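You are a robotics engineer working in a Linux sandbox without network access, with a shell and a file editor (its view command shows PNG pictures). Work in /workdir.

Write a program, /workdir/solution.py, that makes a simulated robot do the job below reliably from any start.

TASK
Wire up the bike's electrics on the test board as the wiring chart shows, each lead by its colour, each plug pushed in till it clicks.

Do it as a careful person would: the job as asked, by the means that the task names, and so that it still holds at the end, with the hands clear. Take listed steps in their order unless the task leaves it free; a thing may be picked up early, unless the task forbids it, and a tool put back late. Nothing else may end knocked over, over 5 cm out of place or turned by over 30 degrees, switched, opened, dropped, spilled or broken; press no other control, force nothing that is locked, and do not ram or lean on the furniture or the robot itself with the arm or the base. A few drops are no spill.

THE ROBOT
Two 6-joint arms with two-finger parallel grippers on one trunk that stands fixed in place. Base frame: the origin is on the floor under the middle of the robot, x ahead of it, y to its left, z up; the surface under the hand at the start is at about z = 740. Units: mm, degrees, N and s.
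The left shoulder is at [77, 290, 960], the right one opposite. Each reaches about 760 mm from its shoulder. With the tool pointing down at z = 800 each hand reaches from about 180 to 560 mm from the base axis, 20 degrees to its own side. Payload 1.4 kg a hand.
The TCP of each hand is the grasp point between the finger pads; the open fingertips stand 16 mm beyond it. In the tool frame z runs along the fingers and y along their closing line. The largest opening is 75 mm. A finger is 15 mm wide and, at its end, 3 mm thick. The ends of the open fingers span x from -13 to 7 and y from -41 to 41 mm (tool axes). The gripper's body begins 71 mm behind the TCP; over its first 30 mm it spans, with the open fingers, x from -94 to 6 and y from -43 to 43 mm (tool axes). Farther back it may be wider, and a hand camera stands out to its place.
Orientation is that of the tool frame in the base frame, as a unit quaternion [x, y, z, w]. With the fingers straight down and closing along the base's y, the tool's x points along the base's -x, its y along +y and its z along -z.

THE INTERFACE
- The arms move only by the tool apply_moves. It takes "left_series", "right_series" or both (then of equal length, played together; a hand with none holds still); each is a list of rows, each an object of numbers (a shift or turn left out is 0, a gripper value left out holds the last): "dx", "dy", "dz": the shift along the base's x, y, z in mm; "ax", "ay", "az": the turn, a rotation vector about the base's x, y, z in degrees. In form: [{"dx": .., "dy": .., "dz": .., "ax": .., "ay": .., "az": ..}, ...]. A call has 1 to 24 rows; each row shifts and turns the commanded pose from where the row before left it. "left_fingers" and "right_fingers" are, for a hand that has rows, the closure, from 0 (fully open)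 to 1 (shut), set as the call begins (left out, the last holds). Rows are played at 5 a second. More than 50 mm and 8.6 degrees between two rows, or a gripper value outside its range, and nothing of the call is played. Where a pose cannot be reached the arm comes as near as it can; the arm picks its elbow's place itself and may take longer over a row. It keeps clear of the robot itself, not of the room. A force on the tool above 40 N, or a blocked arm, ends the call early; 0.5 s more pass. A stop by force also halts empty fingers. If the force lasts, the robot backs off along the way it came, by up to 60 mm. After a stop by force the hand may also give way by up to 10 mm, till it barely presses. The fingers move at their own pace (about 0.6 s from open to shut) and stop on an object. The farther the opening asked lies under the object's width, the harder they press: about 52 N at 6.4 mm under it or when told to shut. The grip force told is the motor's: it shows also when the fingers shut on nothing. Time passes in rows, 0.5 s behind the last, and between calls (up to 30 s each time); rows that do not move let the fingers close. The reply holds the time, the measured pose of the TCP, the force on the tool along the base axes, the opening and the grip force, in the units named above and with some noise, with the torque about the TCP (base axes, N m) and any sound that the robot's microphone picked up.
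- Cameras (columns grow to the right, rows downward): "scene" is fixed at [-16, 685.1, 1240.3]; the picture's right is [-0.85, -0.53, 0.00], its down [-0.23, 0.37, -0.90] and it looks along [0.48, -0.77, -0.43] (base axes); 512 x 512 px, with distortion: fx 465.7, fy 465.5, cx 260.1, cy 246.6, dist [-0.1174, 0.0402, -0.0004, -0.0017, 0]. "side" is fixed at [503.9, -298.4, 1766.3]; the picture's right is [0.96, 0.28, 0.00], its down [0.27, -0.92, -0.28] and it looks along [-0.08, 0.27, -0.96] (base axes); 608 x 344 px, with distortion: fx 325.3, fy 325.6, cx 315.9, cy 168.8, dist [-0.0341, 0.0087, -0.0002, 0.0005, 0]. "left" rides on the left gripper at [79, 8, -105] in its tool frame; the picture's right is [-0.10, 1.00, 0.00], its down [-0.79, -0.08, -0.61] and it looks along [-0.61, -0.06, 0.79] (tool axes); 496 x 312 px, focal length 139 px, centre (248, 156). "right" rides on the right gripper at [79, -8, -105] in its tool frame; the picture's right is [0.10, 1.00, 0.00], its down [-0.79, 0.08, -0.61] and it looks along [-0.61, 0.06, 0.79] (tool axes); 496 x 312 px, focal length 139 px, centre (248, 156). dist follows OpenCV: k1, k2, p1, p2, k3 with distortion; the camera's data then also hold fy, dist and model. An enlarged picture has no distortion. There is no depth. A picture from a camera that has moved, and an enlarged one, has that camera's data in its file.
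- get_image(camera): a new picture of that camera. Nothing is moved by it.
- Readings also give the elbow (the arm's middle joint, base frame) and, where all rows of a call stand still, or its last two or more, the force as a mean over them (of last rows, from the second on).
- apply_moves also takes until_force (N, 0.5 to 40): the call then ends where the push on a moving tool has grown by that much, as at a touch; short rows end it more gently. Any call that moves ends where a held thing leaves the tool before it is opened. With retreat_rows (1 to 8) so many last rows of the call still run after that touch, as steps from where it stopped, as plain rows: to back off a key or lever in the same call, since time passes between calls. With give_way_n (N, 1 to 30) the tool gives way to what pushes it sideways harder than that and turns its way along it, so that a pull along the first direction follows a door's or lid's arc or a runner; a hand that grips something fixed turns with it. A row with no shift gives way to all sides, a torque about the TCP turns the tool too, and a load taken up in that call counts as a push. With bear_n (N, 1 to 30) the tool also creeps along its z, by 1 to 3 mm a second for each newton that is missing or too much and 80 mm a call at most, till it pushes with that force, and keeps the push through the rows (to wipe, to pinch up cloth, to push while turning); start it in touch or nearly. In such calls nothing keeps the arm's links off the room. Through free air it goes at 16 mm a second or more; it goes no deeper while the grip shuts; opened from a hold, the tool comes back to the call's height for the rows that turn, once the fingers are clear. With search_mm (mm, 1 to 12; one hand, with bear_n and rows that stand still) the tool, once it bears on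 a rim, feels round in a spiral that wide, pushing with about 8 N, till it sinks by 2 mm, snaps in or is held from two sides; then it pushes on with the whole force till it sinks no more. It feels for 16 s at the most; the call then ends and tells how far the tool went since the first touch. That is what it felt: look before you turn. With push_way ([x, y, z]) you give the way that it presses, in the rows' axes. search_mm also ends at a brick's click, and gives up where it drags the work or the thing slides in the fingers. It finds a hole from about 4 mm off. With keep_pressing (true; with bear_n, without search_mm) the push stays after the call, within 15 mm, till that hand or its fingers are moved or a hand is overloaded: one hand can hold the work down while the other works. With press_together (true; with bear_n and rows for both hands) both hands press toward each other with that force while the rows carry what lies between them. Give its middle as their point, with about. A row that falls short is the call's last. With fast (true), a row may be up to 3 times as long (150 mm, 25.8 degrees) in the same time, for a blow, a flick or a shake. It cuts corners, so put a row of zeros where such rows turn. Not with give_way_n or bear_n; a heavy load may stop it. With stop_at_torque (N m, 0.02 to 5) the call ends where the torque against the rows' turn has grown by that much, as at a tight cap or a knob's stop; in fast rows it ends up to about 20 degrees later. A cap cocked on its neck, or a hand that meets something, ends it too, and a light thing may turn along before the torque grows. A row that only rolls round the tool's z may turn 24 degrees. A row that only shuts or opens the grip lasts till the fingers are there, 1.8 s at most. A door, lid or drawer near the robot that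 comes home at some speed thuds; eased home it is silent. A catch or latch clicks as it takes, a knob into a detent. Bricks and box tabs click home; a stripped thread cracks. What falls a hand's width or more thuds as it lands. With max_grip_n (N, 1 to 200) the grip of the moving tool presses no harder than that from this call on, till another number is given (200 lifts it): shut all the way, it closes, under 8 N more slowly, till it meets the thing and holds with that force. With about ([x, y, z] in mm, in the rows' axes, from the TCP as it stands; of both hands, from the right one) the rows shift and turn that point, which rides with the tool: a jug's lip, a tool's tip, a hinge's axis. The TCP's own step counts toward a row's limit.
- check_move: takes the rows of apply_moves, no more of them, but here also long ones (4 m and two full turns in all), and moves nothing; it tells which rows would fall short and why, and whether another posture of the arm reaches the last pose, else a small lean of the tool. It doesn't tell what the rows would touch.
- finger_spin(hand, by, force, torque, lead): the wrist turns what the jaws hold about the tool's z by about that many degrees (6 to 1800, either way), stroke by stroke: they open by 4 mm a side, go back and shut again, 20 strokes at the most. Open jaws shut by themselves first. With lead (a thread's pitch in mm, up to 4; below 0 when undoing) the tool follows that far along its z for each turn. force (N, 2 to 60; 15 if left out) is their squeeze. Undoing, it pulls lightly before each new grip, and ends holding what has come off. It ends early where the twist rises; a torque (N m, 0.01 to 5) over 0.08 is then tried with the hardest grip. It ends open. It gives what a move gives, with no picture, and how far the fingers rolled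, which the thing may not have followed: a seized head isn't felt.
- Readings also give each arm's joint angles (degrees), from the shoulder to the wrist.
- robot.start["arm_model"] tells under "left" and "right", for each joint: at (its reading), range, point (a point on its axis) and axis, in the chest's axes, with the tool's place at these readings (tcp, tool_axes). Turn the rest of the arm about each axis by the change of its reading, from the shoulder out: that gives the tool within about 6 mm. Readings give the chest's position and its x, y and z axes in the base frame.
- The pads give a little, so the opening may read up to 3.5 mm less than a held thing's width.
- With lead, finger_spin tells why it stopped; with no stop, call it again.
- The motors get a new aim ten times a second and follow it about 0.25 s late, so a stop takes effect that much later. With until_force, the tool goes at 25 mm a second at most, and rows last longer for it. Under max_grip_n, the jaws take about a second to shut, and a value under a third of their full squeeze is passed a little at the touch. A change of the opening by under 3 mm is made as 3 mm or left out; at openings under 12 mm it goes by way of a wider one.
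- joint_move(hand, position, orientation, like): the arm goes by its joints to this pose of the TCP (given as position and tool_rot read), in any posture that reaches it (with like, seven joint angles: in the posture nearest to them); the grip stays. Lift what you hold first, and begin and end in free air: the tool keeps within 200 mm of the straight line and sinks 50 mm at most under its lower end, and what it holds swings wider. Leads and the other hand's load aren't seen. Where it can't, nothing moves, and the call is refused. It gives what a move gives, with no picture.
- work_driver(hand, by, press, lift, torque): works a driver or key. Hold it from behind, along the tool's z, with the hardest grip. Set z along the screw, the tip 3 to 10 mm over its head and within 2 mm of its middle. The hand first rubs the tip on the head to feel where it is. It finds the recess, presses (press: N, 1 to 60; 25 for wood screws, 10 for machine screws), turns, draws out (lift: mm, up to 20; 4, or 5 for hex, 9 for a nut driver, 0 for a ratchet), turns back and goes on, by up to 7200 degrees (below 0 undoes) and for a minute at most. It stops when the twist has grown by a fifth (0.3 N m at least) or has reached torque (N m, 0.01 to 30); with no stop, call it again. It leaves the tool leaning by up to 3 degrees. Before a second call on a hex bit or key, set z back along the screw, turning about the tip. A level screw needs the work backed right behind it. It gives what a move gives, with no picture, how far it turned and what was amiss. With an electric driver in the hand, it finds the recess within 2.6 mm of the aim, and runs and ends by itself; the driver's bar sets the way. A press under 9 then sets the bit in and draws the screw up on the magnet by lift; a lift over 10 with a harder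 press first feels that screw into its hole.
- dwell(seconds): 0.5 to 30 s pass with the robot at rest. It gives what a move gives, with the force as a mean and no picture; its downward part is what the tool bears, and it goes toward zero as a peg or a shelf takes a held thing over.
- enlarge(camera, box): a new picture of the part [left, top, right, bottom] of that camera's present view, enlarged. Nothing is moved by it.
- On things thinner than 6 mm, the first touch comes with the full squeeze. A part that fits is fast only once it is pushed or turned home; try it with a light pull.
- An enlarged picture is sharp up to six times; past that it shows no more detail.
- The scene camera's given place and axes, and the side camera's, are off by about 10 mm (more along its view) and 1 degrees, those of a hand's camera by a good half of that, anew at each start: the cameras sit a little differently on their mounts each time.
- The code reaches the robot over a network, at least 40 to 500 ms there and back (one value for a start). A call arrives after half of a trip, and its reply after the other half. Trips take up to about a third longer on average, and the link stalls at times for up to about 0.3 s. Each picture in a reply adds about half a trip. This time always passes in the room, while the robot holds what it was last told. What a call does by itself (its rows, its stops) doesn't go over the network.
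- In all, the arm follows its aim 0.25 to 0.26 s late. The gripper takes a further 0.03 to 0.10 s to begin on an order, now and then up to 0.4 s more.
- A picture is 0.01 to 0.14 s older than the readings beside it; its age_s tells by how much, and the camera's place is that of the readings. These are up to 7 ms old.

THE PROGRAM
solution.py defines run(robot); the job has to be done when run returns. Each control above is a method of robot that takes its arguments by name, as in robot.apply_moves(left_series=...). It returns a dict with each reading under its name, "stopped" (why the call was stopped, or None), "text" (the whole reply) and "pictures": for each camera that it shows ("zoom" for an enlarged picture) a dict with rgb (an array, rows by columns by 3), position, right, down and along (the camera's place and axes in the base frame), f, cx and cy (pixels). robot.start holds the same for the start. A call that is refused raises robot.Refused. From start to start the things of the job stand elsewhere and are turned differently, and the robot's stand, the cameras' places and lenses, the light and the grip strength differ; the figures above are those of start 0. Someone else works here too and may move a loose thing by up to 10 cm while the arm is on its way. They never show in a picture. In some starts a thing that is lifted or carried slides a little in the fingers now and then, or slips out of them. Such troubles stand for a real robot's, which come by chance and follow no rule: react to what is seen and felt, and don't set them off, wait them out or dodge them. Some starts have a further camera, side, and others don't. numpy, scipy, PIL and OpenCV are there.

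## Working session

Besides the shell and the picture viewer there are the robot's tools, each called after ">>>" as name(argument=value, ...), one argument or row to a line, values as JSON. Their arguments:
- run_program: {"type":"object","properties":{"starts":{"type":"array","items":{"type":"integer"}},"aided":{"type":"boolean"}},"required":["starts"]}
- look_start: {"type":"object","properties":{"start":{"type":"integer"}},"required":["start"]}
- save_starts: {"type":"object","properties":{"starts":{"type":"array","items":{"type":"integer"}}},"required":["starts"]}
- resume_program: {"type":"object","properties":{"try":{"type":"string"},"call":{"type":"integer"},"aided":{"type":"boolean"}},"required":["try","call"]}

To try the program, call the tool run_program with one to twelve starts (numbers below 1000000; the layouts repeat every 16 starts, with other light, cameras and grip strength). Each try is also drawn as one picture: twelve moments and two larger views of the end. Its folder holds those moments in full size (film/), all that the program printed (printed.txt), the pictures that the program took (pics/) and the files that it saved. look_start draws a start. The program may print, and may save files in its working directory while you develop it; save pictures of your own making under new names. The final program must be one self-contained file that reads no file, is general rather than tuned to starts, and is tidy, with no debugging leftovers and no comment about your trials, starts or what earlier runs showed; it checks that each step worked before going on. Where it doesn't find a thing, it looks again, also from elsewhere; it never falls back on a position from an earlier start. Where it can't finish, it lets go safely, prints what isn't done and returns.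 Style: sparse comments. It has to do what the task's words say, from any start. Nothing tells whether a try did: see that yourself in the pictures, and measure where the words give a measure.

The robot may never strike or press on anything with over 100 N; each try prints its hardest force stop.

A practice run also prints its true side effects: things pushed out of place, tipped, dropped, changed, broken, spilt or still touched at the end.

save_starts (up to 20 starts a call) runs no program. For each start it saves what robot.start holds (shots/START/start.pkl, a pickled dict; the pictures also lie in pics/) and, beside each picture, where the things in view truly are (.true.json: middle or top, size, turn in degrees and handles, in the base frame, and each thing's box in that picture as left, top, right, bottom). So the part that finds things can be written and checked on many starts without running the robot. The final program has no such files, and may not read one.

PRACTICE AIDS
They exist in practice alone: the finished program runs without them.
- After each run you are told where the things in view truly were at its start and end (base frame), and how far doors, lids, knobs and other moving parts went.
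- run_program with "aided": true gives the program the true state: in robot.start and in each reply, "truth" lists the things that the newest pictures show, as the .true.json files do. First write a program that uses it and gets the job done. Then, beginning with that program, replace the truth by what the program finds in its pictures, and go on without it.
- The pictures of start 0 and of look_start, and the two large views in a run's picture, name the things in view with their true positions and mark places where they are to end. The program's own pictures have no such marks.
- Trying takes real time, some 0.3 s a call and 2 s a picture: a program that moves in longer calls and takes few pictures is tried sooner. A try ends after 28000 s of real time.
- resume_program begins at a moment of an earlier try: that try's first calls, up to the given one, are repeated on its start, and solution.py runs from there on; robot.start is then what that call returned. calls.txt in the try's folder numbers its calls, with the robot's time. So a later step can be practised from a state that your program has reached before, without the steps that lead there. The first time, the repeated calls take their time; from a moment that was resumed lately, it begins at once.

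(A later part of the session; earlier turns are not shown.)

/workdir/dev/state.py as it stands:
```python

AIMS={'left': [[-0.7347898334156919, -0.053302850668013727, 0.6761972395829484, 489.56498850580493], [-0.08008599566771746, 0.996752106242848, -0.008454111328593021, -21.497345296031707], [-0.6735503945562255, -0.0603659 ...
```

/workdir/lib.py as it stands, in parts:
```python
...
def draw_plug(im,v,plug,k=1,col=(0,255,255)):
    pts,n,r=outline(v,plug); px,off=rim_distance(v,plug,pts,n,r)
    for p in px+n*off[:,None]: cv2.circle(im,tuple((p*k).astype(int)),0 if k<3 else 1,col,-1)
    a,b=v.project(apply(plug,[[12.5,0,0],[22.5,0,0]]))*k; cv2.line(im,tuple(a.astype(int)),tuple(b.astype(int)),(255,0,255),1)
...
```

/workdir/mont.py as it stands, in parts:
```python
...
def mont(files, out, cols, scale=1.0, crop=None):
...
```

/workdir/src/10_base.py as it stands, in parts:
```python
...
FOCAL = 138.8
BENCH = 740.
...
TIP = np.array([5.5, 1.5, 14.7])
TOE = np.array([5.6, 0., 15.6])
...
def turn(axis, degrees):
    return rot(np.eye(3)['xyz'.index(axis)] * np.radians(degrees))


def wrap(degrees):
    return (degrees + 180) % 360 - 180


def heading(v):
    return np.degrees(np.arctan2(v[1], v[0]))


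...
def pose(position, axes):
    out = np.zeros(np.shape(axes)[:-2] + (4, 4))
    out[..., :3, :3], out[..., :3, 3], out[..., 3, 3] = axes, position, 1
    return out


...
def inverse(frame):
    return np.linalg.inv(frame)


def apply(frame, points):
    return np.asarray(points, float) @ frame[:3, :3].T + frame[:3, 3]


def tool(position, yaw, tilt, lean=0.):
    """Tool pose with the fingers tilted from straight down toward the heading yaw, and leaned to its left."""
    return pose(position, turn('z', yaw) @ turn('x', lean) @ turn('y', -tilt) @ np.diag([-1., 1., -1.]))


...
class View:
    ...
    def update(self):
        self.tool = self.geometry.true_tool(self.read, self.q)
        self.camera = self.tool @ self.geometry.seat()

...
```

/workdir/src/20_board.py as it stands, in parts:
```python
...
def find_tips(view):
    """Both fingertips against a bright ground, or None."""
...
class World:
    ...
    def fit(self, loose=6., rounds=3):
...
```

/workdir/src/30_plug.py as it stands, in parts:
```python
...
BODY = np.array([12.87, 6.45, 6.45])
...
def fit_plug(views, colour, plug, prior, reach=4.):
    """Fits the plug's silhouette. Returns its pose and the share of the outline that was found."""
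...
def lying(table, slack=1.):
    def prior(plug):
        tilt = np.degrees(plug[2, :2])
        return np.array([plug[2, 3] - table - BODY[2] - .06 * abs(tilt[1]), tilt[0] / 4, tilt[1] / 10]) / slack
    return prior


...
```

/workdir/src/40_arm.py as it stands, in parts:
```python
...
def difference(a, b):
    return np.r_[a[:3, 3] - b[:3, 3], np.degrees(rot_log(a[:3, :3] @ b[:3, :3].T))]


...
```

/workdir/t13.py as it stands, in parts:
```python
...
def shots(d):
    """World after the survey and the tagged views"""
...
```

```bash
cd /workdir && cat dev/log.py dev/survey.py dev/e5.py dev/e8.py mk.sh lib.py t13.py pics.py
```

```text
import pickle as _pickle, traceback as _traceback, time as _time
LOG = []
def note(kind, **data):
    LOG.append(('note', kind, data))
class Logged:
    def __init__(self, robot):
        self.robot, self.start, self.Refused = robot, robot.start, robot.Refused
        self.n = 0
        LOG.append(('start', {}, self.strip(robot.start)))
    def strip(self, r):
        r = dict(r)
        r['pictures'] = {k: {a: b for a, b in p.items() if a != 'rgb'} for k, p in r.get('pictures', {}).items()}
        return r
    def __getattr__(self, name):
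        def call(**kw):
            try:
                r = getattr(self.robot, name)(**kw)
            except self.Refused as e:
                LOG.append((name, kw, {'refused': str(e)}))
                raise
            self.n += 1
            LOG.append((name, kw, self.strip(r)))
            return r
        return call
_run = run
def run(robot):
    try:
        _run(Logged(robot))
    except Exception:
        print(_traceback.format_exc()[-900:])
    finally:
        _pickle.dump(LOG, open('log.pkl', 'wb'))


def white_of(views, world):
    samples = []
    for view in views:
        for side in (9, -9):
            pixels = view.project(world.sockets() + side * way(world.facing + 90))
            samples += list(sample(view.rgb, pixels[inside(pixels, 5)]))
    return np.median(samples, 0)


def park(arm):
    arm.move(tool([280, arm.side * 400, 1000], 0, 10))


def survey(rig):
    world = World([arm.geometry for arm in rig.arms])
    rig.mirrored(370, 170, 1000, 0, 70)
    for arm in rig.arms:
        view = arm.look([124 - 24 * arm.side, 20, 372 - 24 * arm.side, 176])
        view.tips = find_tips(view)
        if view.tips is not None:
            world.views.append(view)
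    rig.mirrored(380, 170, 940, 0, 45)
    rows = {arm: [arm.look([u, 30, u + 198, 154]) for u in (20, 149, 278)] for arm in rig.arms}
    for arm, views in rows.items():
        assert match_row(views)
        world.views += views
    world.fit()
    for arm, views in rows.items():
        arm.geometry.white = white_of(views, world)
    for arm, other in (rig.arms, rig.arms[::-1]):
        park(other)
        for x, y, z, yaw, tilt in ((350, 60, 900, 25, 25), (380, -20, 830, 0, 40), (370, 150, 815, -25, 35), (370, 300, 830, 20, 40)):
            arm.move(tool([x, arm.side * y, z], arm.side * yaw, tilt))
            world.sight(arm.look([149, 70, 347, 194]))
            world.fit()
    return world


TOE = np.array([5.6, 0, 15.6])
STIFFNESS = np.array([80, 80, 80, 15, 10, 10.])
def pressing(arm, target, point, force):
    wanted = arm.reading_at(target)
    q, _ = arm.chain.solve(wanted, arm.q)
    points, axes, now = arm.chain.joints(q)
    torque = np.cross(axes, apply(now, point) - points) @ force / 1000
    return arm.chain.forward(q + torque / STIFFNESS) @ inverse(now) @ wanted

def locate(view, world, index):
    world.sight(view, 8)
    if view in world.views:
        world.views.remove(view)
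    ids = list(view.holes)
    S = world.sockets()
    w = np.array([1 / (.3 + abs(SOCKETS[i] - SOCKETS[index]) / 100) for i in ids])[:, None] / view.scale(S[index])
    f = lambda d: np.r_[((view.project(S[ids] + d) - np.array([view.holes[i] for i in ids])) * w).ravel(), d / 2.5]
    return S[index] + least_squares(f, np.zeros(3)).x, ids

def extra(r):
    return [l for l in r['text'].split('\n') if not l.startswith(('left', 'right', 'chest', 't:', 'truth'))]

def tr(r, colour):
    return [(t['centre'], t['tilt'], t['yaw']) for t in r.get('truth', []) if t['name'] == colour + ' plug' and t['centre'][2] > 755]

def run(robot):
    rig = Rig(robot)
    L = rig.left
    world = survey(rig)
    park(rig.right)
    print(world.board.round(1), L.geometry.errors.round(1))
    for socket in (4, 0):
        L.move(tool([400, 150, 950], 0, 0), opening=75)
        view = L.look([100, 0, 396, 186])
        plugs = find_plugs(view, world, ['white'])
        plug = max([p for c, p, s in plugs if s > .5 and p[0, 3] < world.board[0] - 25], key=lambda p: -p[1, 3])
        def grasp(plug, height):
            t = tool([0, 0, 0], heading(plug[:3, 0]), 35)
            return shifted(t, np.r_[apply(plug, [-8.5, 0, 0])[:2], world.table + height] - t[:3, :3] @ TOE)
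        L.move(grasp(plug, 40), opening=28, still=2)
        view2 = L.look_at(plug[:3, 3], 30)
        plug, share = fit_plug([view2], 'white', plug, lying(world.table))
        L.move(grasp(plug, 16), pace=15)
        L.settle(grasp(plug, 16), within=1)
        for k in range(3):
            rig.play({L: [shifted(L.aim, [0, 0, -7])]}, pace=4)
        touch = apply(L.tool, TOE)[2] - world.table
        L.grip(0)
        print('touch', round(touch, 1), difference(L.tool, grasp(plug, 0)).round(1), L.opening)
        lie = shifted(plug, [0, 0, apply(L.tool, TOE)[2] + BODY[2] - plug[2, 3]])
        held = inverse(L.tool) @ lie
        held[1, 3] = 0
        held[:3, :3] = turn('y', np.degrees(np.arctan2(-held[2, 0], held[0, 0]))) @ np.diag([1., 1, 1])
        def before(hole, gap):
            return pose(hole - (BODY[0] + PIN + gap) * way(world.facing), turn('z', world.facing)) @ inverse(held)
        hole = world.sockets()[socket]
        L.move(shifted(L.tool, [-10, 0, 40]), before(hole, 18), pace=20)
        view = L.look_at([apply(L.tool, held[:3, 3]), hole], 55)
        guess = L.tool @ held
        fitted, share = fit_plug([view], 'white', guess, lambda p: difference(p, guess) / [3, .7, .6, 1.5, 3, 1.5])
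        held = inverse(L.tool) @ fitted
        hole, ids = locate(view, world, socket)
        print('held', difference(fitted, guess).round(1), round(share, 2), 'hole', (hole - world.sockets()[socket]).round(1), ids)
        def off():
            return difference(L.tool @ held, before(hole, 0) @ held).round(1)
        L.move(before(hole, 12), pace=10)
        L.settle(before(hole, 12), within=1)
        for gap in (8, 4, 1, -2, -5):
            rig.play({L: [displaced(L.aim, difference(before(hole, gap), L.tool) * (1 if gap > -3 else np.array([1, 0, 0, 0, 0, 0])))]})
            print(gap, off())
        pin = apply(held, [20, 0, 0])
        for f in (3, 6, 9, 12, 15, 18, 20):
            depth = off()[0]
            r = rig.play({L: [pressing(L, before(hole, -depth), pin, f * way(world.facing))]}, pace=8, still=2)
            print('F', f, off(), r.get('left_mean force'), extra(r))
            if 'click' in r['text'] or r['stopped']:
                break
        print(tr(robot.enlarge(camera='left', box=[200, 110, 284, 163]), 'white'))
        for f in (0, -4):
            r = rig.play({L: [pressing(L, before(hole, -off()[0]), pin, f * way(world.facing))]}, pace=12, still=2)
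            print('F', f, off(), r.get('left_mean force'), extra(r))
        rig.play({L: [L.read]})
        L.grip(28)
        L.move(shifted(L.tool, [-10, 0, 45]))
        print(tr(robot.enlarge(camera='left', box=[180, 90, 320, 178]), 'white'))
    L.move(tool([400, 200, 950], 0, 0), opening=75)
    L.look([100, 0, 396, 186])


TOE = np.array([5.6, 0, 15.6])
STIFFNESS = np.array([80, 80, 80, 15, 10, 10.])
def pressing(arm, target, point, force):
    wanted = arm.reading_at(target)
    q, _ = arm.chain.solve(wanted, arm.q)
    points, axes, now = arm.chain.joints(q)
    torque = np.cross(axes, apply(now, point) - points) @ force / 1000
    return arm.chain.forward(q + torque / STIFFNESS) @ inverse(now) @ wanted

def locate(view, world, index):
    world.sight(view, 8)
    if view in world.views:
        world.views.remove(view)
    ids = list(view.holes)
    S = world.sockets()
    w = np.array([1 / (.3 + abs(SOCKETS[i] - SOCKETS[index]) / 100) for i in ids])[:, None] / view.scale(S[index])
    f = lambda d: np.r_[((view.project(S[ids] + d) - np.array([view.holes[i] for i in ids])) * w).ravel(), d / 2.5]
    return S[index] + least_squares(f, np.zeros(3)).x, ids

def extra(r):
    return [l for l in r['text'].split('\n') if not l.startswith(('left', 'right', 'chest', 't:', 'truth'))]

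def tr(r, colour):
    return [(t['centre'], t['tilt'], t['yaw']) for t in r.get('truth', []) if t['name'] == colour + ' plug' and t['centre'][2] > 755]


def run(robot):
    rig = Rig(robot)
    world = survey(rig)
    ZOOM = [206, 116, 290, 169]
    for L, other, jobs in ((rig.right, rig.left, (('red', 8), ('blue', 12))), (rig.left, rig.right, (('white', 4), ('orange', 2)))):
      park(other)
      for colour, socket in jobs:
        def shot(tag, box=None, **kw):
            v = L.look(box) if box is None or np.ndim(box) == 1 and len(box) == 4 else L.look_at(box, 30)
            note('shot', tag=tag, colour=colour, socket=socket, hand=L.hand, **kw)
            return v
        L.move(tool([400, {'white': 100, 'orange': 280, 'red': -150, 'blue': -350}[colour], 950], 0, 0), opening=75)
        view = shot('top', [100, 0, 396, 186])
        plugs = find_plugs(view, world, [colour])
        plugs = [p for c, p, s in plugs if s > .5 and p[0, 3] < world.board[0] - 25]
        if not plugs:
            continue
        plug = min(plugs, key=lambda p: abs(p[1, 3] - world.sockets()[socket][1]))
        def grasp(plug, height):
            t = tool([0, 0, 0], heading(plug[:3, 0]), 35)
            return shifted(t, np.r_[apply(plug, [-8.5, 0, 0])[:2], world.table + height] - t[:3, :3] @ TOE)
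        L.move(grasp(plug, 40), opening=75, still=2)
        shot('wide40', [149, 70, 347, 194])
        L.grip(26)
        view2 = shot('close', plug[:3, 3])
        plug, share = fit_plug([view, view2], colour, plug, lying(world.table + 2, 2))
        L.move(grasp(plug, 18), pace=15)
        L.settle(grasp(plug, 18), within=1)
        for k in range(2):
            rig.play({L: [shifted(L.aim, [0, 0, -10])]}, pace=4)
        touch = apply(L.tool, TOE)[2] - world.table
        shot('touch', ZOOM, plug=plug)
        shot('touchwide', [149, 70, 347, 194])
        L.grip(0)
        shot('shut', ZOOM)
        held = inverse(L.tool) @ plug
        held[1, 3] = 0
        held[:3, :3] = turn('y', np.degrees(np.arctan2(-held[2, 0], held[0, 0])))
        def before(hole, gap):
            return pose(hole - (BODY[0] + PIN + gap) * way(world.facing), turn('z', world.facing)) @ inverse(held)
        hole = world.sockets()[socket]
        L.move(shifted(L.tool, [-10, 0, 40]), before(hole, 18), pace=20)
        shot('pre', ZOOM)
        view = shot('prewide', [168, 85, 328, 186])
        hole, ids = locate(view, world, socket)
        def off():
            return difference(L.tool @ held, before(hole, 0) @ held).round(1)
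        pin = apply(held, [20, 0, 0])
        for dz in (0, 2.5, -2.5):
            aim = hole + [0, 0, dz]
            L.move(before(aim, 12), pace=10)
            L.settle(before(aim, 12), within=1)
            log = []
            for gap in (8, 4, 1, -2, -5):
                rig.play({L: [displaced(L.aim, difference(before(aim, gap), L.tool) * (1 if gap > -3 else np.array([1, 0, 0, 0, 0, 0])))]})
                log.append(off()[:3])
                if gap == 4:
                    shot('near', [180, 95, 316, 181])
            r = rig.play({L: [pressing(L, before(aim, -off()[0] - 2), pin, 6 * way(world.facing))]}, pace=8, still=2)
            d6 = off()
            shot('six', [180, 95, 316, 181])
            start = L.tool
            F = list(np.linspace(8, 27, 8)) + [27] * 2 + list(np.linspace(24, 0, 7))
            r = rig.play({L: [pressing(L, shifted(start, (.35 * f - 1) * way(world.facing)), pin, f * way(world.facing)) for f in F]}, pace=50, still=2)
            print(colour, 'touch', round(touch, 1), 'dz', dz, log[2], log[4], 'six', d6[:3], 'end', off()[:3], r.get('heard'), r['stopped'])
            if r.get('heard'):
                break
        rig.play({L: [L.read]})
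        shot('home', ZOOM, heard=r.get('heard'))
        shot('homewide', [168, 85, 328, 186])
        L.grip(26)
        shot('open', [168, 85, 328, 186])
        L.move(shifted(L.tool, [-10, 0, 45]))
#!/bin/bash
cat src/*.py "$@" dev/log.py > solution.py
python3 -c "import ast;ast.parse(open('solution.py').read())"
import glob as _g
exec(''.join(open(f).read() for f in sorted(_g.glob('/workdir/src/*.py'))))
import pickle,json
from mont import mont
np.set_printoptions(precision=2,suppress=True,linewidth=220)
def load_survey(s):
    L=pickle.load(open(f'/workdir/surv/{s}.pkl','rb')); st=L[0][2]
    G={h:Geometry(st,h) for h in HANDS}; V=[]
    for k,h,r in L[1:]:
        if k=='move': last=r
        else:
            v=View(list(r['pictures'].values())[0],G[h],last); v.tag=k; v.h=h; V.append(v)
    return G,V
def calib_survey(s):
    G,V=load_survey(s); W=World([G[h] for h in HANDS]); ok=[]
    for v in V:
        if v.tag=='chart':
            v.tips=find_tips(v)
            if v.tips is not None: W.views.append(v)
    for h in HANDS:
        B=[v for v in V if v.tag=='board' and v.h==h]; ok.append(match_row(B)); W.views+=B
    W.fit()
    for v in V:
        if v.tag in('cal','tips','top'):
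            v.update(); W.sight(v); W.fit()
    for v in V: v.update()
    return W,V,ok
def up(v): return np.ascontiguousarray(v[::-1,::-1,::-1])
def quick_survey(s):
    G,V=load_survey(s); W=World([G[h] for h in HANDS]); W.board,E=pickle.load(open(f'/workdir/surv/cal{s}.pkl','rb'))
    for g,e in zip(W.geometries,E): g.errors=e
    for v in V: v.update()
    for h in HANDS:
        wh=[]
        for v in V:
            if v.h==h and v.tag=='board':
                for side in(9,-9):
                    p=v.project(W.sockets()+[0,side,0]); wh+=list(sample(v.rgb,p[inside(p,5)]))
        G[h].white=np.median(wh,0)
    return W,V
def truth(s):
    T={}
    for c in('scene','side','left','right'):
        for t in json.load(open(f'/workdir/shots/{s}/pics/000_{c}.true.json'))['things']:
            if 'plug' in t['name']: T[(t['name'].split()[0],*t['centre'])]=t['yaw']+90
    return T
def draw_plug(im,v,plug,k=1,col=(0,255,255)):
    pts,n,r=outline(v,plug); px,off=rim_distance(v,plug,pts,n,r)
    for p in px+n*off[:,None]: cv2.circle(im,tuple((p*k).astype(int)),0 if k<3 else 1,col,-1)
    a,b=v.project(apply(plug,[[12.5,0,0],[22.5,0,0]]))*k; cv2.line(im,tuple(a.astype(int)),tuple(b.astype(int)),(255,0,255),1)
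class Replay:
    """feeds the logged replies back"""
    class Refused(Exception): pass
    class End(BaseException): pass
    def __init__(s,d,stop=None):
        s.d=d; s.log=pickle.load(open(d+'/log.pkl','rb')); s.calls=[e for e in s.log[1:] if e[0]!='note']
        s.files=[f for f in sorted(_g.glob(d+'/pics/*.png'),key=lambda f:int(f.split('/')[-1].split('_')[0])) if '/000_' not in f]; s.k=0; s.n=0; s.stop=stop
        s.start=s.log[0][2]
        for c,p in s.start['pictures'].items(): p['rgb']=cv2.imread(f'{d}/pics/000_{c}.png')[...,::-1].copy()
    def __getattr__(s,name):
        def call(**kw):
            if s.n>=len(s.calls) or s.n==s.stop: raise Replay.End()
            nm,k,r=s.calls[s.n]
            if nm!=name: print('replay diverged at',s.n,nm,name); raise Replay.End()
            s.n+=1
            if 'refused' in r: raise Replay.Refused(r['refused'])
            r=dict(r); r['pictures']={c:dict(p) for c,p in r['pictures'].items()}
            for c,p in r['pictures'].items(): p['rgb']=cv2.imread(s.files[s.k])[...,::-1].copy(); s.k+=1
            return r
        return call
def note(*a,**k): pass
from lib import *
import sys,os
exec(open('dev/survey.py').read())
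def shots(d):
    """World after the survey and the tagged views"""
    R=Replay('runs/'+d); rig=Rig(R); W=survey(rig)
    S=[]; k=0; last=None; nc=0
    files=R.files; G={a.hand:a.geometry for a in rig.arms}
    for e in R.log[1:]:
        if e[0]=='note':
            if e[1]=='shot':
                p=dict(pic); p['rgb']=cv2.imread(files[k-1])[...,::-1].copy()
                v=View(p,G[e[2]['hand']],last); v.__dict__.update(e[2]); v.truth=tr; v.reading=last; S.append(v)
        elif e[2]['pictures']: k+=1; pic=list(e[2]['pictures'].values())[0]; tr=e[2].get('truth')
        else: last=e[2]
    return W,S
if __name__=='__main__':
    for s in (1,3,4,5,6,8):
        pickle.dump(shots(f'015_start{s}'),open(f'surv/shots{s}.pkl','wb'))
import sys,glob,cv2
from mont import mont
d=sys.argv[1]; a=int(sys.argv[2]); b=int(sys.argv[3]); cols=int(sys.argv[4]) if len(sys.argv)>4 else 2; sc=float(sys.argv[5]) if len(sys.argv)>5 else 1
fs=[f for f in sorted(glob.glob(f'runs/{d}/pics/*.png'),key=lambda f:int(f.split('/')[-1].split('_')[0])) if '/000_' not in f]
ims=[]
for k,f in list(enumerate(fs))[a:b or None]:
    im=cv2.imread(f)
    if im.shape[1]==496: im=im[::-1,::-1].copy()
    cv2.putText(im,str(k),(4,22),0,.7,(0,255,255),2); ims.append(im)
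mont(ims,'v/a.png',cols,sc); print(len(fs))
```

```bash
cd /workdir; cat mont.py; ls runs; ls runs/015_start1 runs/015_start1/film; cat state.py
```

```text
import sys, cv2, numpy as np
def mont(files, out, cols, scale=1.0, crop=None):
    ims=[]
    for f in files:
        im=cv2.imread(f) if isinstance(f,str) else f
        if crop: im=im[crop[1]:crop[3],crop[0]:crop[2]]
        if scale!=1: im=cv2.resize(im,None,fx=scale,fy=scale,interpolation=cv2.INTER_CUBIC if scale>1 else cv2.INTER_AREA)
        ims.append(im)
    h=max(i.shape[0] for i in ims); w=max(i.shape[1] for i in ims)
    rows=(len(ims)+cols-1)//cols
    M=np.zeros((rows*h,cols*w,3),np.uint8)
    for k,i in enumerate(ims):
        M[(k//cols)*h:(k//cols)*h+i.shape[0],(k%cols)*w:(k%cols)*w+i.shape[1]]=i
    cv2.imwrite(out,M)
if __name__=='__main__':
    mont(sys.argv[4:],sys.argv[1],int(sys.argv[2]),float(sys.argv[3]))
002_start0
003_start0
003_start1
004_start0
004_start5
005_start0
005_start1
005_start10
005_start11
005_start2
005_start3
005_start4
005_start5
005_start6
005_start7
005_start8
005_start9
006_start12
006_start13
006_start14
006_start15
007_start0
008_start0
009_start0
010_start2
010_start4
011_start2
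011_start4
012_start2
013_start2
014_start4
015_start1
015_start3
015_start4
015_start5
015_start6
015_start8
runs/015_start1:
calls.txt
film
film.png
log.pkl
pics
printed.txt
solution.py

runs/015_start1/film:
00_0s.png
01_19s.png
02_44s.png
03_62s.png
04_79s.png
05_99s.png
06_125s.png
07_148s.png
08_177s.png
09_211s.png
10_263s.png
11_308s.png
"""python3 state.py run call -> dev/state.py with the aims at that call"""
import sys
from lib import *
R=Replay('runs/'+sys.argv[1]); aim={h:read_pose(R.start,h) for h in HANDS}
for n,(nm,kw,r) in enumerate(R.calls[:int(sys.argv[2])]):
    for h in HANDS:
        for row in kw.get(h+'_series',[]): aim[h]=displaced(aim[h],np.array([row[k] for k in('dx','dy','dz','ax','ay','az')]))
        if r.get('stopped') and h+'_series' in kw: aim[h]=read_pose(r,h)
open('dev/state.py','w').write(f'\nAIMS={ {h:a.tolist() for h,a in aim.items()} }\n')
```

View /workdir/start0/pics/000_scene.png

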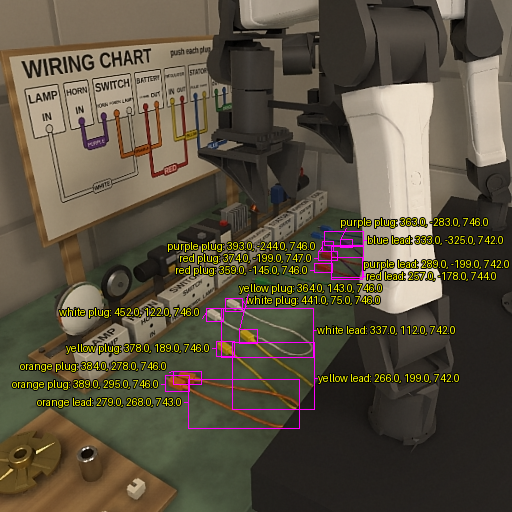

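View /workdir/start0/pics/000_side.png

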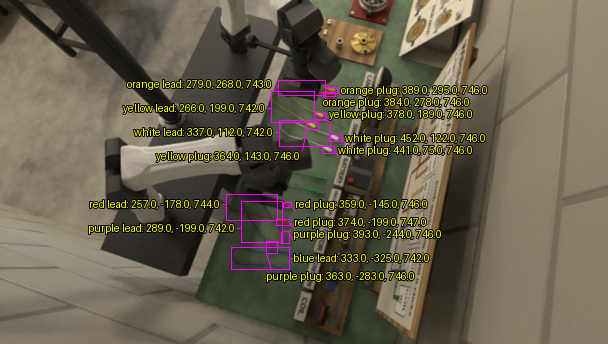

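```bash
cd /workdir && cat > t21.py <<'EOF'
from lib import *
import sys,time
from t13 import shots
def tipviews(W,S,g):
    vs=[v for v in W.views if v.geometry is g and v.holes and abs(v.f-FOCAL*496/198)<3 and np.allclose(v.centre,[248,156+ (156-132)*496/198],atol=3)]
    return vs
for s in (1,3,4,5,6,8):
    t=time.time()
    W,S=shots(f'015_start{s}')
    print(s,W.board.round(1),round(time.time()-t,1))
    for g in W.geometries:
        print('  ',g.errors[:15].round(1), [ (round(v.f),v.centre.round()) for v in W.views if v.geometry is g][-1:])
    out=[]
    for v in S:
        if v.tag=='touch':
            v.update(); out.append(round(apply(v.tool,TOE)[2]-BENCH,1))
    print('   touch',out)
    pickle.dump((W,S),open(f'surv/shots{s}.pkl','wb'))
EOF
python3 t21.py
```

```text
1 [546.7 -95.7  -0.1] 1.9
   [-1.4 -0.1 -3.3 -0.  -0.  -0.  -0.4  7.4  5.1 -0.3 -0.1  0.1 -0.5 -0.   2.2] [(348, array([248., 216.]))]
   [ 0.3 -0.1 -4.1  0.1 -0.  -0.  -3.8  2.5  8.2  0.1 -0.1 -0.   0.5  0.   4.4] [(348, array([248., 216.]))]
   touch [np.float64(4.5), np.float64(3.0), np.float64(3.6), np.float64(2.6)]
3 [542.1 -50.5  -0.6] 1.7
   [-1.5 -1.8 -4.2 -0.  -0.   0.  -3.3  2.9 11.9 -0.2 -0.2  0.2 -0.8 -0.8  4.2] [(348, array([248., 216.]))]
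   [  0.1  -1.   -2.8  -0.1  -0.   -0.  -16.2  -0.2   4.9  -0.   -0.4  -0.6   0.8   0.8   1.3] [(348, array([248., 216.]))]
   touch [np.float64(1.3), np.float64(52.4)]
4 [ 483.4 -137.6    0.8] 2.1
   [-1.7  0.5 -3.1  0.1  0.  -0.   6.5 -4.7 -1.8  0.2  0.2  0.3  0.8  0.9  1.3] [(348, array([248., 216.]))]
   [-1.7  1.5 -1.9 -0.   0.  -0.  10.2 -4.5 -8.6  0.3  0.3 -0.4 -0.8 -0.9 -0.4] [(348, array([248., 216.]))]
   touch [np.float64(1.6), np.float64(1.8), np.float64(3.5), np.float64(2.0)]
5 [535.4   7.2   0.4] 2.2
   [-0.4 -0.8 -3.3  0.  -0.  -0.1  2.  -1.8 -2.6  0.4 -0.  -0.7  0.7  0.9  3.2] [(348, array([248., 216.]))]
   [-0.3  0.1 -4.5 -0.1 -0.   0.   3.7  0.2 -4.8 -0.3 -0.   0.2 -0.7 -0.9  2.3] [(348, array([248., 216.]))]
   touch [np.float64(3.8), np.float64(2.2), np.float64(3.4), np.float64(3.0)]
6 [541.6 -83.3   1.3] 2.1
   [-1.5 -0.  -2.2  0.   0.1 -0.  -5.1  0.1  6.5 -0.2  0.2  0.3  1.7  0.7  0.9] [(348, array([248., 216.]))]
   [-0.8  1.5 -4.7 -0.1 -0.2 -0.  -2.7 -1.2 16.2 -0.2 -0.6 -0.4 -1.7 -0.7  4.8] [(348, array([248., 216.]))]
   touch [np.float64(2.5), np.float64(2.0), np.float64(3.0), np.float64(2.3)]
8 [485.4  -0.6  -0.6] 1.9
   [-1.3 -0.5 -2.1 -0.   0.1 -0.  -9.6  0.9 19.3 -0.   0.3 -0.2 -0.9 -1.5  1.5] [(348, array([248., 216.]))]
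   [-3.7  0.1 -3.2 -0.1 -0.  -0.1  2.7 -2.9 -7.3  0.3 -0.1 -1.1  0.9  1.5  2.4] [(348, array([248., 216.]))]
   touch [np.float64(2.5), np.float64(1.2), np.float64(1.8), np.float64(1.7)]
```

```bash
cd /workdir && python3 - <<'EOF'
from lib import *
st=pickle.load(open('surv/0.pkl','rb'))[0][2]
print(st['arm_model']['left']['range'], st['arm_model']['right']['range'])
print(st.keys())
EOF
python3 pics.py 015_start4 16 42 5 0.62; cat runs/015_start4/printed.txt | cut -c1-220
```

```text
[[-148.0, 173.0], [-88.0, 118.0], [0.0, 0.0], [2.0, 175.0], [-88.0, 88.0], [2.0, 178.0], [-118.0, 118.0]] [[-148.0, 173.0], [-88.0, 118.0], [0.0, 0.0], [2.0, 175.0], [-88.0, 88.0], [2.0, 178.0], [-118.0, 118.0]]
dict_keys(['stopped', 'text', 't', 'left_position', 'left_tool_rot', 'left_force', 'left_wrist_torque', 'left_grip_width', 'left_gripper_force', 'left_joint angles', 'left_elbow', 'right_position', 'right_tool_rot', 'right_force', 'right_wrist_torque', 'right_grip_width', 'right_gripper_force', 'right_joint angles', 'right_elbow', 'chest position', 'chest axes', 'pictures', 'arm_model'])
76
red touch 2.5 dz 0 [-0.9 -0.   0.2] [ 2.2 -0.5 -0.3] six [ 4.4 -0.7  0.9] end [11.4 -0.1 -0.4] snap None
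blue touch 3.2 dz 0 [-1.5 -0.4  1. ] [-0.8  0.3 -3.6] six [ 0.5  0.4 -1.6] end [-4.7 -0.5 -2.4] None None
blue touch 3.2 dz 2.5 [-2.6 -0.4  1.8] [-0.3 -0.4  4.1] six [2.4 0.1 4.7] end [ 0.9 -2.4  4. ] None None
blue touch 3.2 dz -2.5 [-1.4 -1.1 -1. ] [-0.9  1.3 -7.3] six [ 0.5  1.9 -3.6] end [-6.   2.  -5.1] None None
white touch 4.6 dz 0 [-3.4  0.4  0.9] [-0.7  1.1  1.9] six [0.9 2.  2.4] end [ 4.2 -1.9  2.7] snap None
orange touch 2.8 dz 0 [-2.8  0.6 -1.4] [ 0.3  2.7 -3.5] six [ 1.   3.5 -2.3] end [-1.6  0.5 -3.7] None None
orange touch 2.8 dz 2.5 [-1.4  0.2  1.3] [-0.1  2.9 -3.9] six [ 0.9  3.8 -2.4] end [-1.5  2.  -4.2] None None
orange touch 2.8 dz -2.5 [-2.1  0.  -3.4] [ 0.5  2.8 -5. ] six [ 1.4  3.2 -3.7] end [-3.1  3.1 -6. ] None None
```

View /workdir/v/a.png

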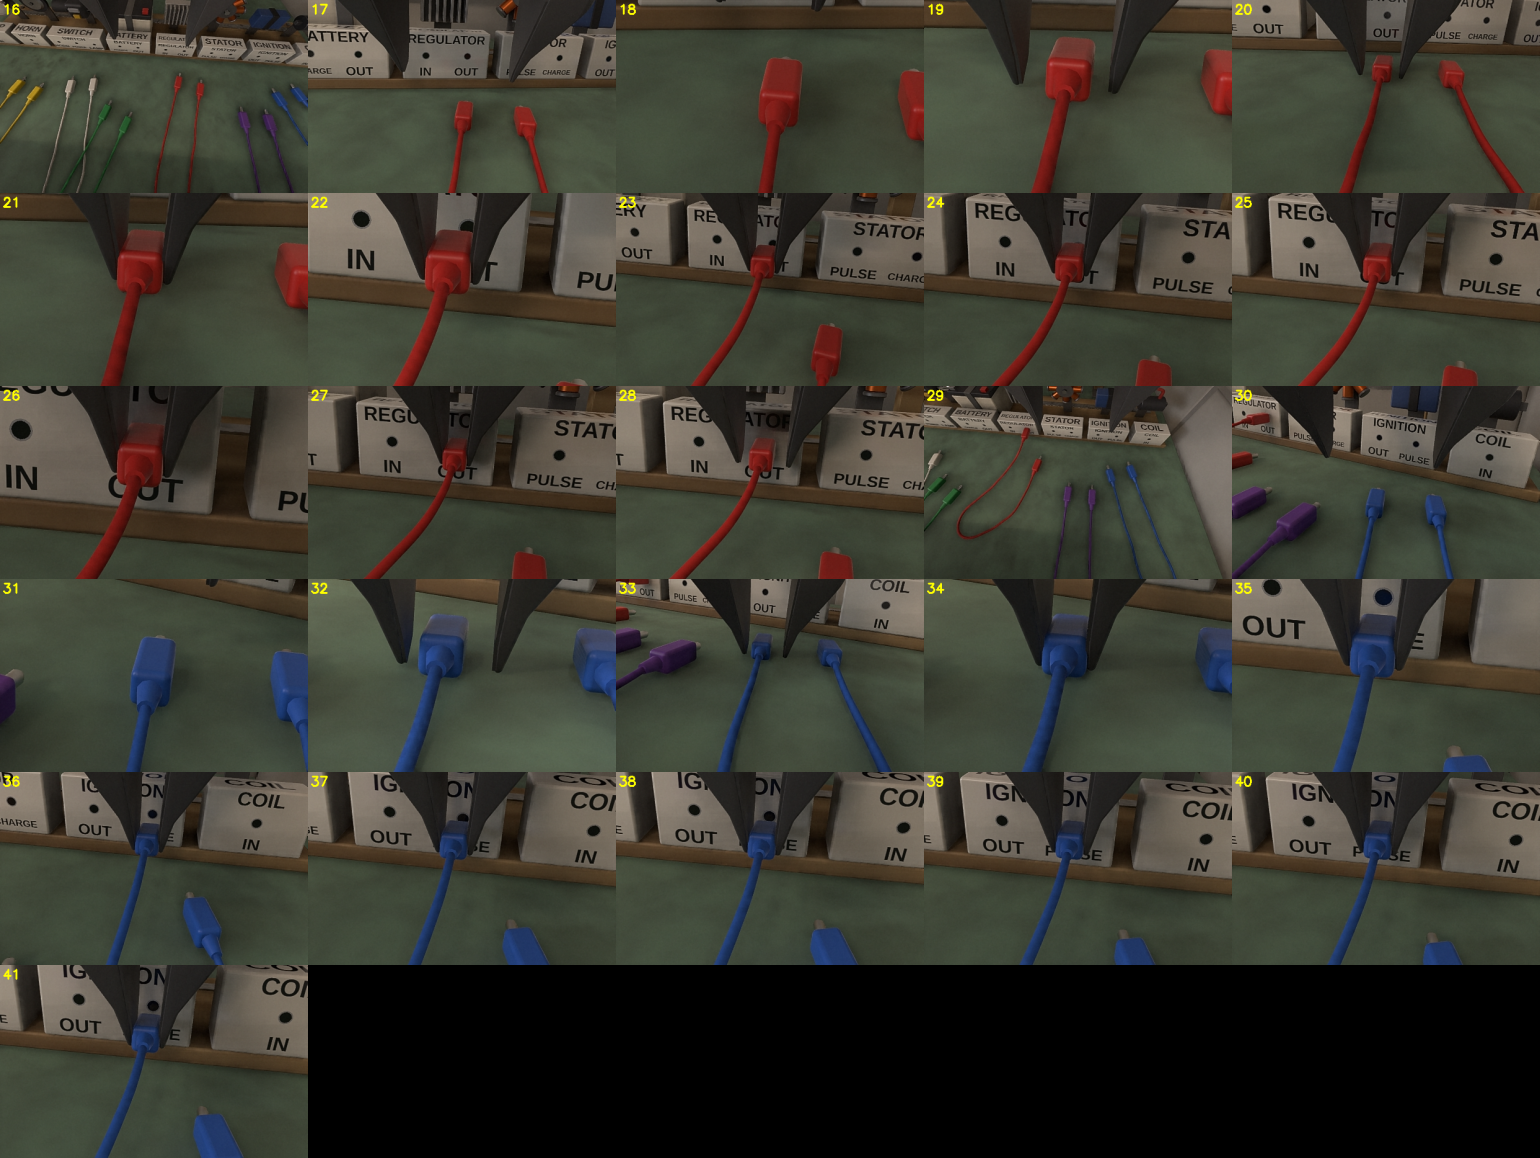

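```bash
cd /workdir && python3 - <<'EOF'
from lib import *
W,S=pickle.load(open('surv/shots4.pkl','rb'))
for v in S:
    if v.tag=='near':
        for t in v.truth: print(t)
        break
for t in json.load(open('shots/4/pics/000_side.true.json'))['things']: 
    if 'plug' not in t['name'] and 'lead' not in t['name']: print(str(t)[:250])
EOF
```

```text
{'name': 'white lead', 'centre': [296.0, -27.0, 742.0], 'corners': [[220.0, -25.0, 742.0], [226.0, -56.0, 742.0], [389.0, -35.0, 747.0], [382.0, 12.0, 746.0]], 'top_z': 747.0}
{'name': 'white plug', 'centre': [402.0, 15.0, 746.0], 'size': [13.0, 13.0, 45.0], 'yaw': -81.0, 'tilt': 90, 'foot_top_z': [740.0, 753.0]}
{'name': 'white plug', 'centre': [409.0, -32.0, 746.0], 'size': [13.0, 13.0, 45.0], 'yaw': -81.0, 'tilt': 90, 'foot_top_z': [740.0, 753.0]}
{'name': 'purple lead', 'centre': [257.0, -362.0, 742.0], 'corners': [[187.0, -379.0, 742.0], [347.0, -388.0, 746.0], [348.0, -340.0, 746.0], [190.0, -341.0, 742.0]], 'top_z': 746.0}
{'name': 'purple plug', 'centre': [368.0, -340.0, 746.0], 'size': [13.0, 13.0, 45.0], 'yaw': -91.0, 'tilt': 90, 'foot_top_z': [740.0, 753.0]}
{'name': 'purple plug', 'centre': [367.0, -388.0, 746.0], 'size': [13.0, 13.0, 45.0], 'yaw': -91.0, 'tilt': 90, 'foot_top_z': [740.0, 753.0]}
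{'name': 'orange lead', 'centre': [265.0, 209.0, 742.0], 'corners': [[193.0, 200.0, 742.0], [351.0, 175.0, 746.0], [357.0, 223.0, 746.0], [196.0, 234.0, 742.0]], 'top_z': 746.0}
{'name': 'orange plug', 'centre': [377.0, 221.0, 746.0], 'size': [13.0, 13.0, 45.0], 'yaw': -96.0, 'tilt': 90, 'foot_top_z': [740.0, 753.0]}
{'name': 'orange plug', 'centre': [372.0, 173.0, 746.0], 'size': [13.0, 13.0, 45.0], 'yaw': -96.0, 'tilt': 90, 'foot_top_z': [740.0, 753.0]}
{'name': 'red lead', 'centre': [342.0, -211.0, 751.0], 'corners': [[275.0, -195.0, 742.0], [398.0, -260.0, 747.0], [446.0, -226.0, 779.0], [289.0, -159.0, 743.0]], 'top_z': 779.0}
{'name': 'red plug', 'centre': [467.0, -226.0, 779.0], 'size': [13.0, 13.0, 45.0], 'yaw': -90.0, 'tilt': 89, 'foot_top_z': [772.0, 786.0]}
{'name': 'red plug', 'centre': [418.0, -264.0, 746.0], 'size': [13.0, 13.0, 45.0], 'yaw': -100.0, 'tilt': 90, 'foot_top_z': [740.0, 753.0]}
{'name': 'yellow lead', 'centre': [280.0, 129.0, 742.0], 'corners': [[208.0, 128.0, 742.0], [362.0, 86.0, 746.0], [373.0, 133.0, 746.0], [214.0, 162.0, 742.0]], 'top_z': 746.0}
{'name': 'yellow plug', 'centre': [393.0, 128.0, 746.0], 'size': [13.0, 13.0, 45.0], 'yaw': -103.0, 'tilt': 90, 'foot_top_z': [740.0, 753.0]}
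{'name': 'yellow plug', 'centre': [382.0, 81.0, 746.0], 'size': [13.0, 13.0, 45.0], 'yaw': -103.0, 'tilt': 90, 'foot_top_z': [740.0, 753.0]}
{'name': 'blue lead', 'centre': [312.0, -480.0, 742.0], 'corners': [[235.0, -484.0, 742.0], [244.0, -516.0, 742.0], [405.0, -479.0, 746.0], [393.0, -432.0, 746.0]], 'top_z': 746.0}
```

```bash
cd /workdir && cat > t22.py <<'EOF'
from lib import *
import lib,sys,copy
def retip(W):
    W.views=[v for v in W.views if v.tips is None or v.holes]
    for g in W.geometries:
        vs=[v for v in W.views if v.geometry is g and abs(v.f-348)<2 and abs(v.centre[1]-216)<2]
        m=copy.copy(vs[0]); m.rgb=np.max([v.rgb for v in vs],0); m.holes={}; m.tips=find_tips(m)
        if m.tips is not None: W.views.append(m)
        else: print('no tips')
    W.fit(30,6)
def trials(S):
    T=[]
    for v in S:
        if v.tag=='top': T.append({})
        T[-1].setdefault(v.tag,v)
    return [t for t in T if 'shut' in t]
def tplug(v,c,p):
    P=[t for t in v.truth if t['name']==c+' plug']
    return min(P,key=lambda t:np.linalg.norm(np.array(t['centre'])-p)) if P else None
if __name__=='__main__':
  for ty in (1.5,2.5,3.2):
    TIP[1]=ty; E=[];R=[]
    for s in (1,3,4,5,6,8):
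        W,S=pickle.load(open(f'surv/shots{s}.pkl','rb'))
        retip(W)
        E+=[g.errors[:15] for g in W.geometries]
        for v in S:
            if v.tag=='touch':
                v.update(); r=apply(v.tool,TOE)[2]-BENCH
                if abs(r)<20: R.append(r)
    print(ty,np.mean(E,0).round(1),np.std(E,0).round(1),'touch',np.mean(R).round(2),np.std(R).round(2))
EOF
python3 t22.py
```

```text
1.5 [-1.3  0.  -3.2 -0.  -0.  -0.  -1.2 -0.1  3.8 -0.  -0.  -0.1 -0.  -0.   2.3] [0.7 0.9 0.9 0.1 0.1 0.  6.7 3.2 8.8 0.2 0.3 0.3 1.  1.  1.5] touch 2.44 0.74
2.5 [-3.   0.  -1.  -0.  -0.  -0.   0.5 -0.1  0.9 -0.  -0.  -0.2 -0.   0.   1.9] [0.7 1.  1.  0.1 0.1 0.  6.8 3.3 8.9 0.2 0.3 0.3 1.  1.  1.5] touch 1.18 0.77
3.2 [-4.3  0.   0.6 -0.  -0.  -0.   1.7 -0.1 -1.  -0.  -0.  -0.1 -0.   0.   1.7] [0.8 1.1 1.  0.1 0.1 0.  6.9 3.4 9.1 0.2 0.3 0.3 1.  1.  1.5] touch 0.28 0.81
```

```bash
cd /workdir && cat > t23.py <<'EOF'
from t22 import *
TIP[:]=[6.5,3.2,14.7]
A=[];ims=[]
for s in (1,3,4,5,6,8):
    W,S=pickle.load(open(f'surv/shots{s}.pkl','rb'))
    retip(W)
    for v in S: v.update()
    for t in trials(S):
        c=t['top'].colour; v=t['touch']
        if abs(apply(v.tool,TOE)[2]-BENCH)>20: continue
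        p0=v.plug.copy(); p0[2,3]=BENCH+BODY[2]; p0[:3,:3]=turn('z',heading(p0[:3,0]))
        # re-find in the close view
        pc,sh0=fit_plug([t['close']],c,p0,lying(BENCH,.3),6)
        pt,sh1=fit_plug([v],c,pc,lying(BENCH,.3))
        pf,sh2=fit_plug([v],c,pt,lying(BENCH,8))
        u=t['shut']; h=inverse(u.tool)@pt; h[1,3]=0; h[:3,:3]=turn('y',np.degrees(np.arctan2(-h[2,0],h[0,0])))@np.diag([1,1,1.])
        g=u.tool@h
        g=pose(g[:3,3],turn('z',heading(g[:3,0])))
        toe=apply(u.tool,TOE)[2]
        def pr(p): 
            d=difference(p,g); ax=g[:3,:3]
            return np.r_[(d[:3]@ax)[:2]/[4,1.5],(p[2,3]-BENCH-BODY[2])/.3,(d[3:]@ax)/[1,8,1]]
        ps,sh3=fit_plug([u],c,g,pr,3)
        tp=tplug(v,c,pt[:3,3]); 
        pit=lambda p:np.degrees(np.arcsin(p[2,0]))
        hs=inverse(u.tool)@ps
        print(s,c[:3],'toe %.1f %.1f'%(apply(v.tool,TOE)[2]-BENCH,toe-BENCH),'close-touch',(pc[:3,3]-pt[:3,3])@pt[:3,:3],'%.1f'%wrap(heading(pc[:3,0])-heading(pt[:3,0])),'free z %.1f pitch %.1f'%(pf[2,3]-746.45,pit(pf)),'shut pitch %.1f'%pit(ps),hs[:3,3],'sh',np.array([sh0,sh1,sh2,sh3]),tp and (tp['centre'][2],tp['tilt']))
        im=u.rgb.copy(); draw_plug(im,u,ps); ims.append(up(im)[40:220,170:330])
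mont(ims,'v/a.png',8,1.1)
EOF
python3 t23.py
```

```text
1 red toe 2.8 2.7 close-touch [-2.41  0.49 -0.04] 2.5 free z 3.3 pitch -2.8 shut pitch 4.7 [-2.84  0.4  17.07] sh [0.97 0.75 0.93 0.69] (747.0, 89)
1 blu toe 1.1 0.9 close-touch [-0.4  -0.43  0.17] 0.1 free z 1.1 pitch -0.9 shut pitch 1.4 [-1.74  0.23 13.97] sh [0.97 0.62 0.68 0.66] None
1 whi toe 1.9 2.0 close-touch [-1.9   0.17  0.15] -0.3 free z 1.4 pitch -0.4 shut pitch 2.3 [-5.63  0.13 18.25] sh [0.87 0.59 0.59 0.3 ] (746.0, 90)
1 ora toe 1.0 1.0 close-touch [-0.63 -0.23  0.3 ] -0.5 free z -0.5 pitch 1.0 shut pitch 6.4 [-2.45 -1.75 14.62] sh [0.97 0.69 0.66 0.32] (746.0, 90)
3 red toe 0.1 0.8 close-touch [-0.7   1.47  0.42] 1.6 free z -0.1 pitch 0.2 shut pitch 2.5 [-4.66  0.65 16.03] sh [0.95 0.82 0.85 0.61] (746.0, 90)
4 red toe -0.6 -0.5 close-touch [ 1.48 -0.27  0.07] -2.4 free z -0.3 pitch 0.9 shut pitch 1.5 [ 4.61 -0.2   7.87] sh [1.   0.81 0.81 0.66] (746.0, 90)
4 blu toe -0.4 -0.5 close-touch [-0.02 -1.58  0.06] -3.5 free z -0.0 pitch 2.6 shut pitch 2.1 [ 3.02 -0.29  9.05] sh [0.97 0.71 0.72 0.55] None
4 whi toe 1.7 1.5 close-touch [-2.48 -1.05  0.13] -0.3 free z 1.8 pitch -14.9 shut pitch -0.8 [-7.81  0.16 19.18] sh [0.75 0.67 0.73 0.4 ] (746.0, 90)
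4 ora toe 0.2 0.4 close-touch [ 1.24 -0.9   0.35] -1.7 free z -0.1 pitch -0.7 shut pitch -3.4 [-5.57  0.03 16.13] sh [1.   0.67 0.7  0.82] (746.0, 90)
5 red toe 2.0 2.1 close-touch [-1.18 -0.22  0.23] -1.7 free z 1.2 pitch 0.3 shut pitch 5.8 [ 1.75  0.26 13.  ] sh [0.92 0.76 0.78 0.73] (746.0, 90)
5 blu toe 0.2 -0.0 close-touch [-6.21  3.19 -0.01] 0.1 free z 0.2 pitch -0.7 shut pitch -0.2 [-20.15   0.24  25.56] sh [0.  0.  0.  0.1] None
5 whi toe 0.8 1.3 close-touch [-1.07 -0.37  0.29] 0.5 free z -1.8 pitch 9.2 shut pitch 0.6 [-2.04  0.5  14.85] sh [0.71 0.81 0.71 0.44] (746.0, 90)
5 ora toe 0.5 0.3 close-touch [0.43 0.49 0.02] 0.4 free z 0.8 pitch 0.7 shut pitch -4.9 [-2.58  0.22 13.9 ] sh [1.   0.78 0.75 0.63] (746.0, 90)
6 red toe 1.4 1.6 close-touch [-1.89 -0.48  0.08] 2.1 free z 1.4 pitch -1.1 shut pitch 1.3 [ 2.36  0.26 11.83] sh [1.   0.75 0.77 0.69] (746.0, 90)
6 blu toe 0.8 1.5 close-touch [-0.73 -1.34 -0.01] 1.3 free z 1.8 pitch -2.3 shut pitch -12.1 [11.25 -0.15  5.69] sh [0.97 0.75 0.77 0.85] None
6 whi toe 1.3 1.1 close-touch [-1.94 -1.46  0.29] 9.6 free z 3.5 pitch -11.6 shut pitch -6.9 [-8.8  -0.04 19.45] sh [0.85 0.31 0.56 0.36] (746.0, 90)
6 ora toe 0.7 0.7 close-touch [0.31 0.1  0.15] -0.4 free z 1.2 pitch -0.9 shut pitch -1.0 [-2.44 -0.13 14.46] sh [0.95 0.76 0.74 0.63] (746.0, 90)
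8 red toe 1.3 1.1 close-touch [-1.27 -0.71  0.45] -5.2 free z 0.5 pitch 0.5 shut pitch -2.6 [-3.55  0.55 15.6 ] sh [0.82 0.69 0.69 0.68] (746.0, 90)
8 blu toe -0.1 0.0 close-touch [1.03 0.54 0.28] -3.4 free z -0.6 pitch 1.0 shut pitch -2.4 [-4.34  0.72 14.78] sh [1.   0.71 0.72 0.61] None
8 whi toe 0.6 1.0 close-touch [-0.98 -0.42  0.3 ] 2.4 free z 1.0 pitch -7.7 shut pitch -7.3 [-4.09  0.27 15.84] sh [0.95 0.6  0.78 0.44] (746.0, 90)
8 ora toe 0.5 0.7 close-touch [ 0.26 -0.32  0.36] -0.8 free z 0.3 pitch -0.3 shut pitch -5.8 [-11.09  -0.72  20.24] sh [0.92 0.77 0.74 0.68] (746.0, 90)
```

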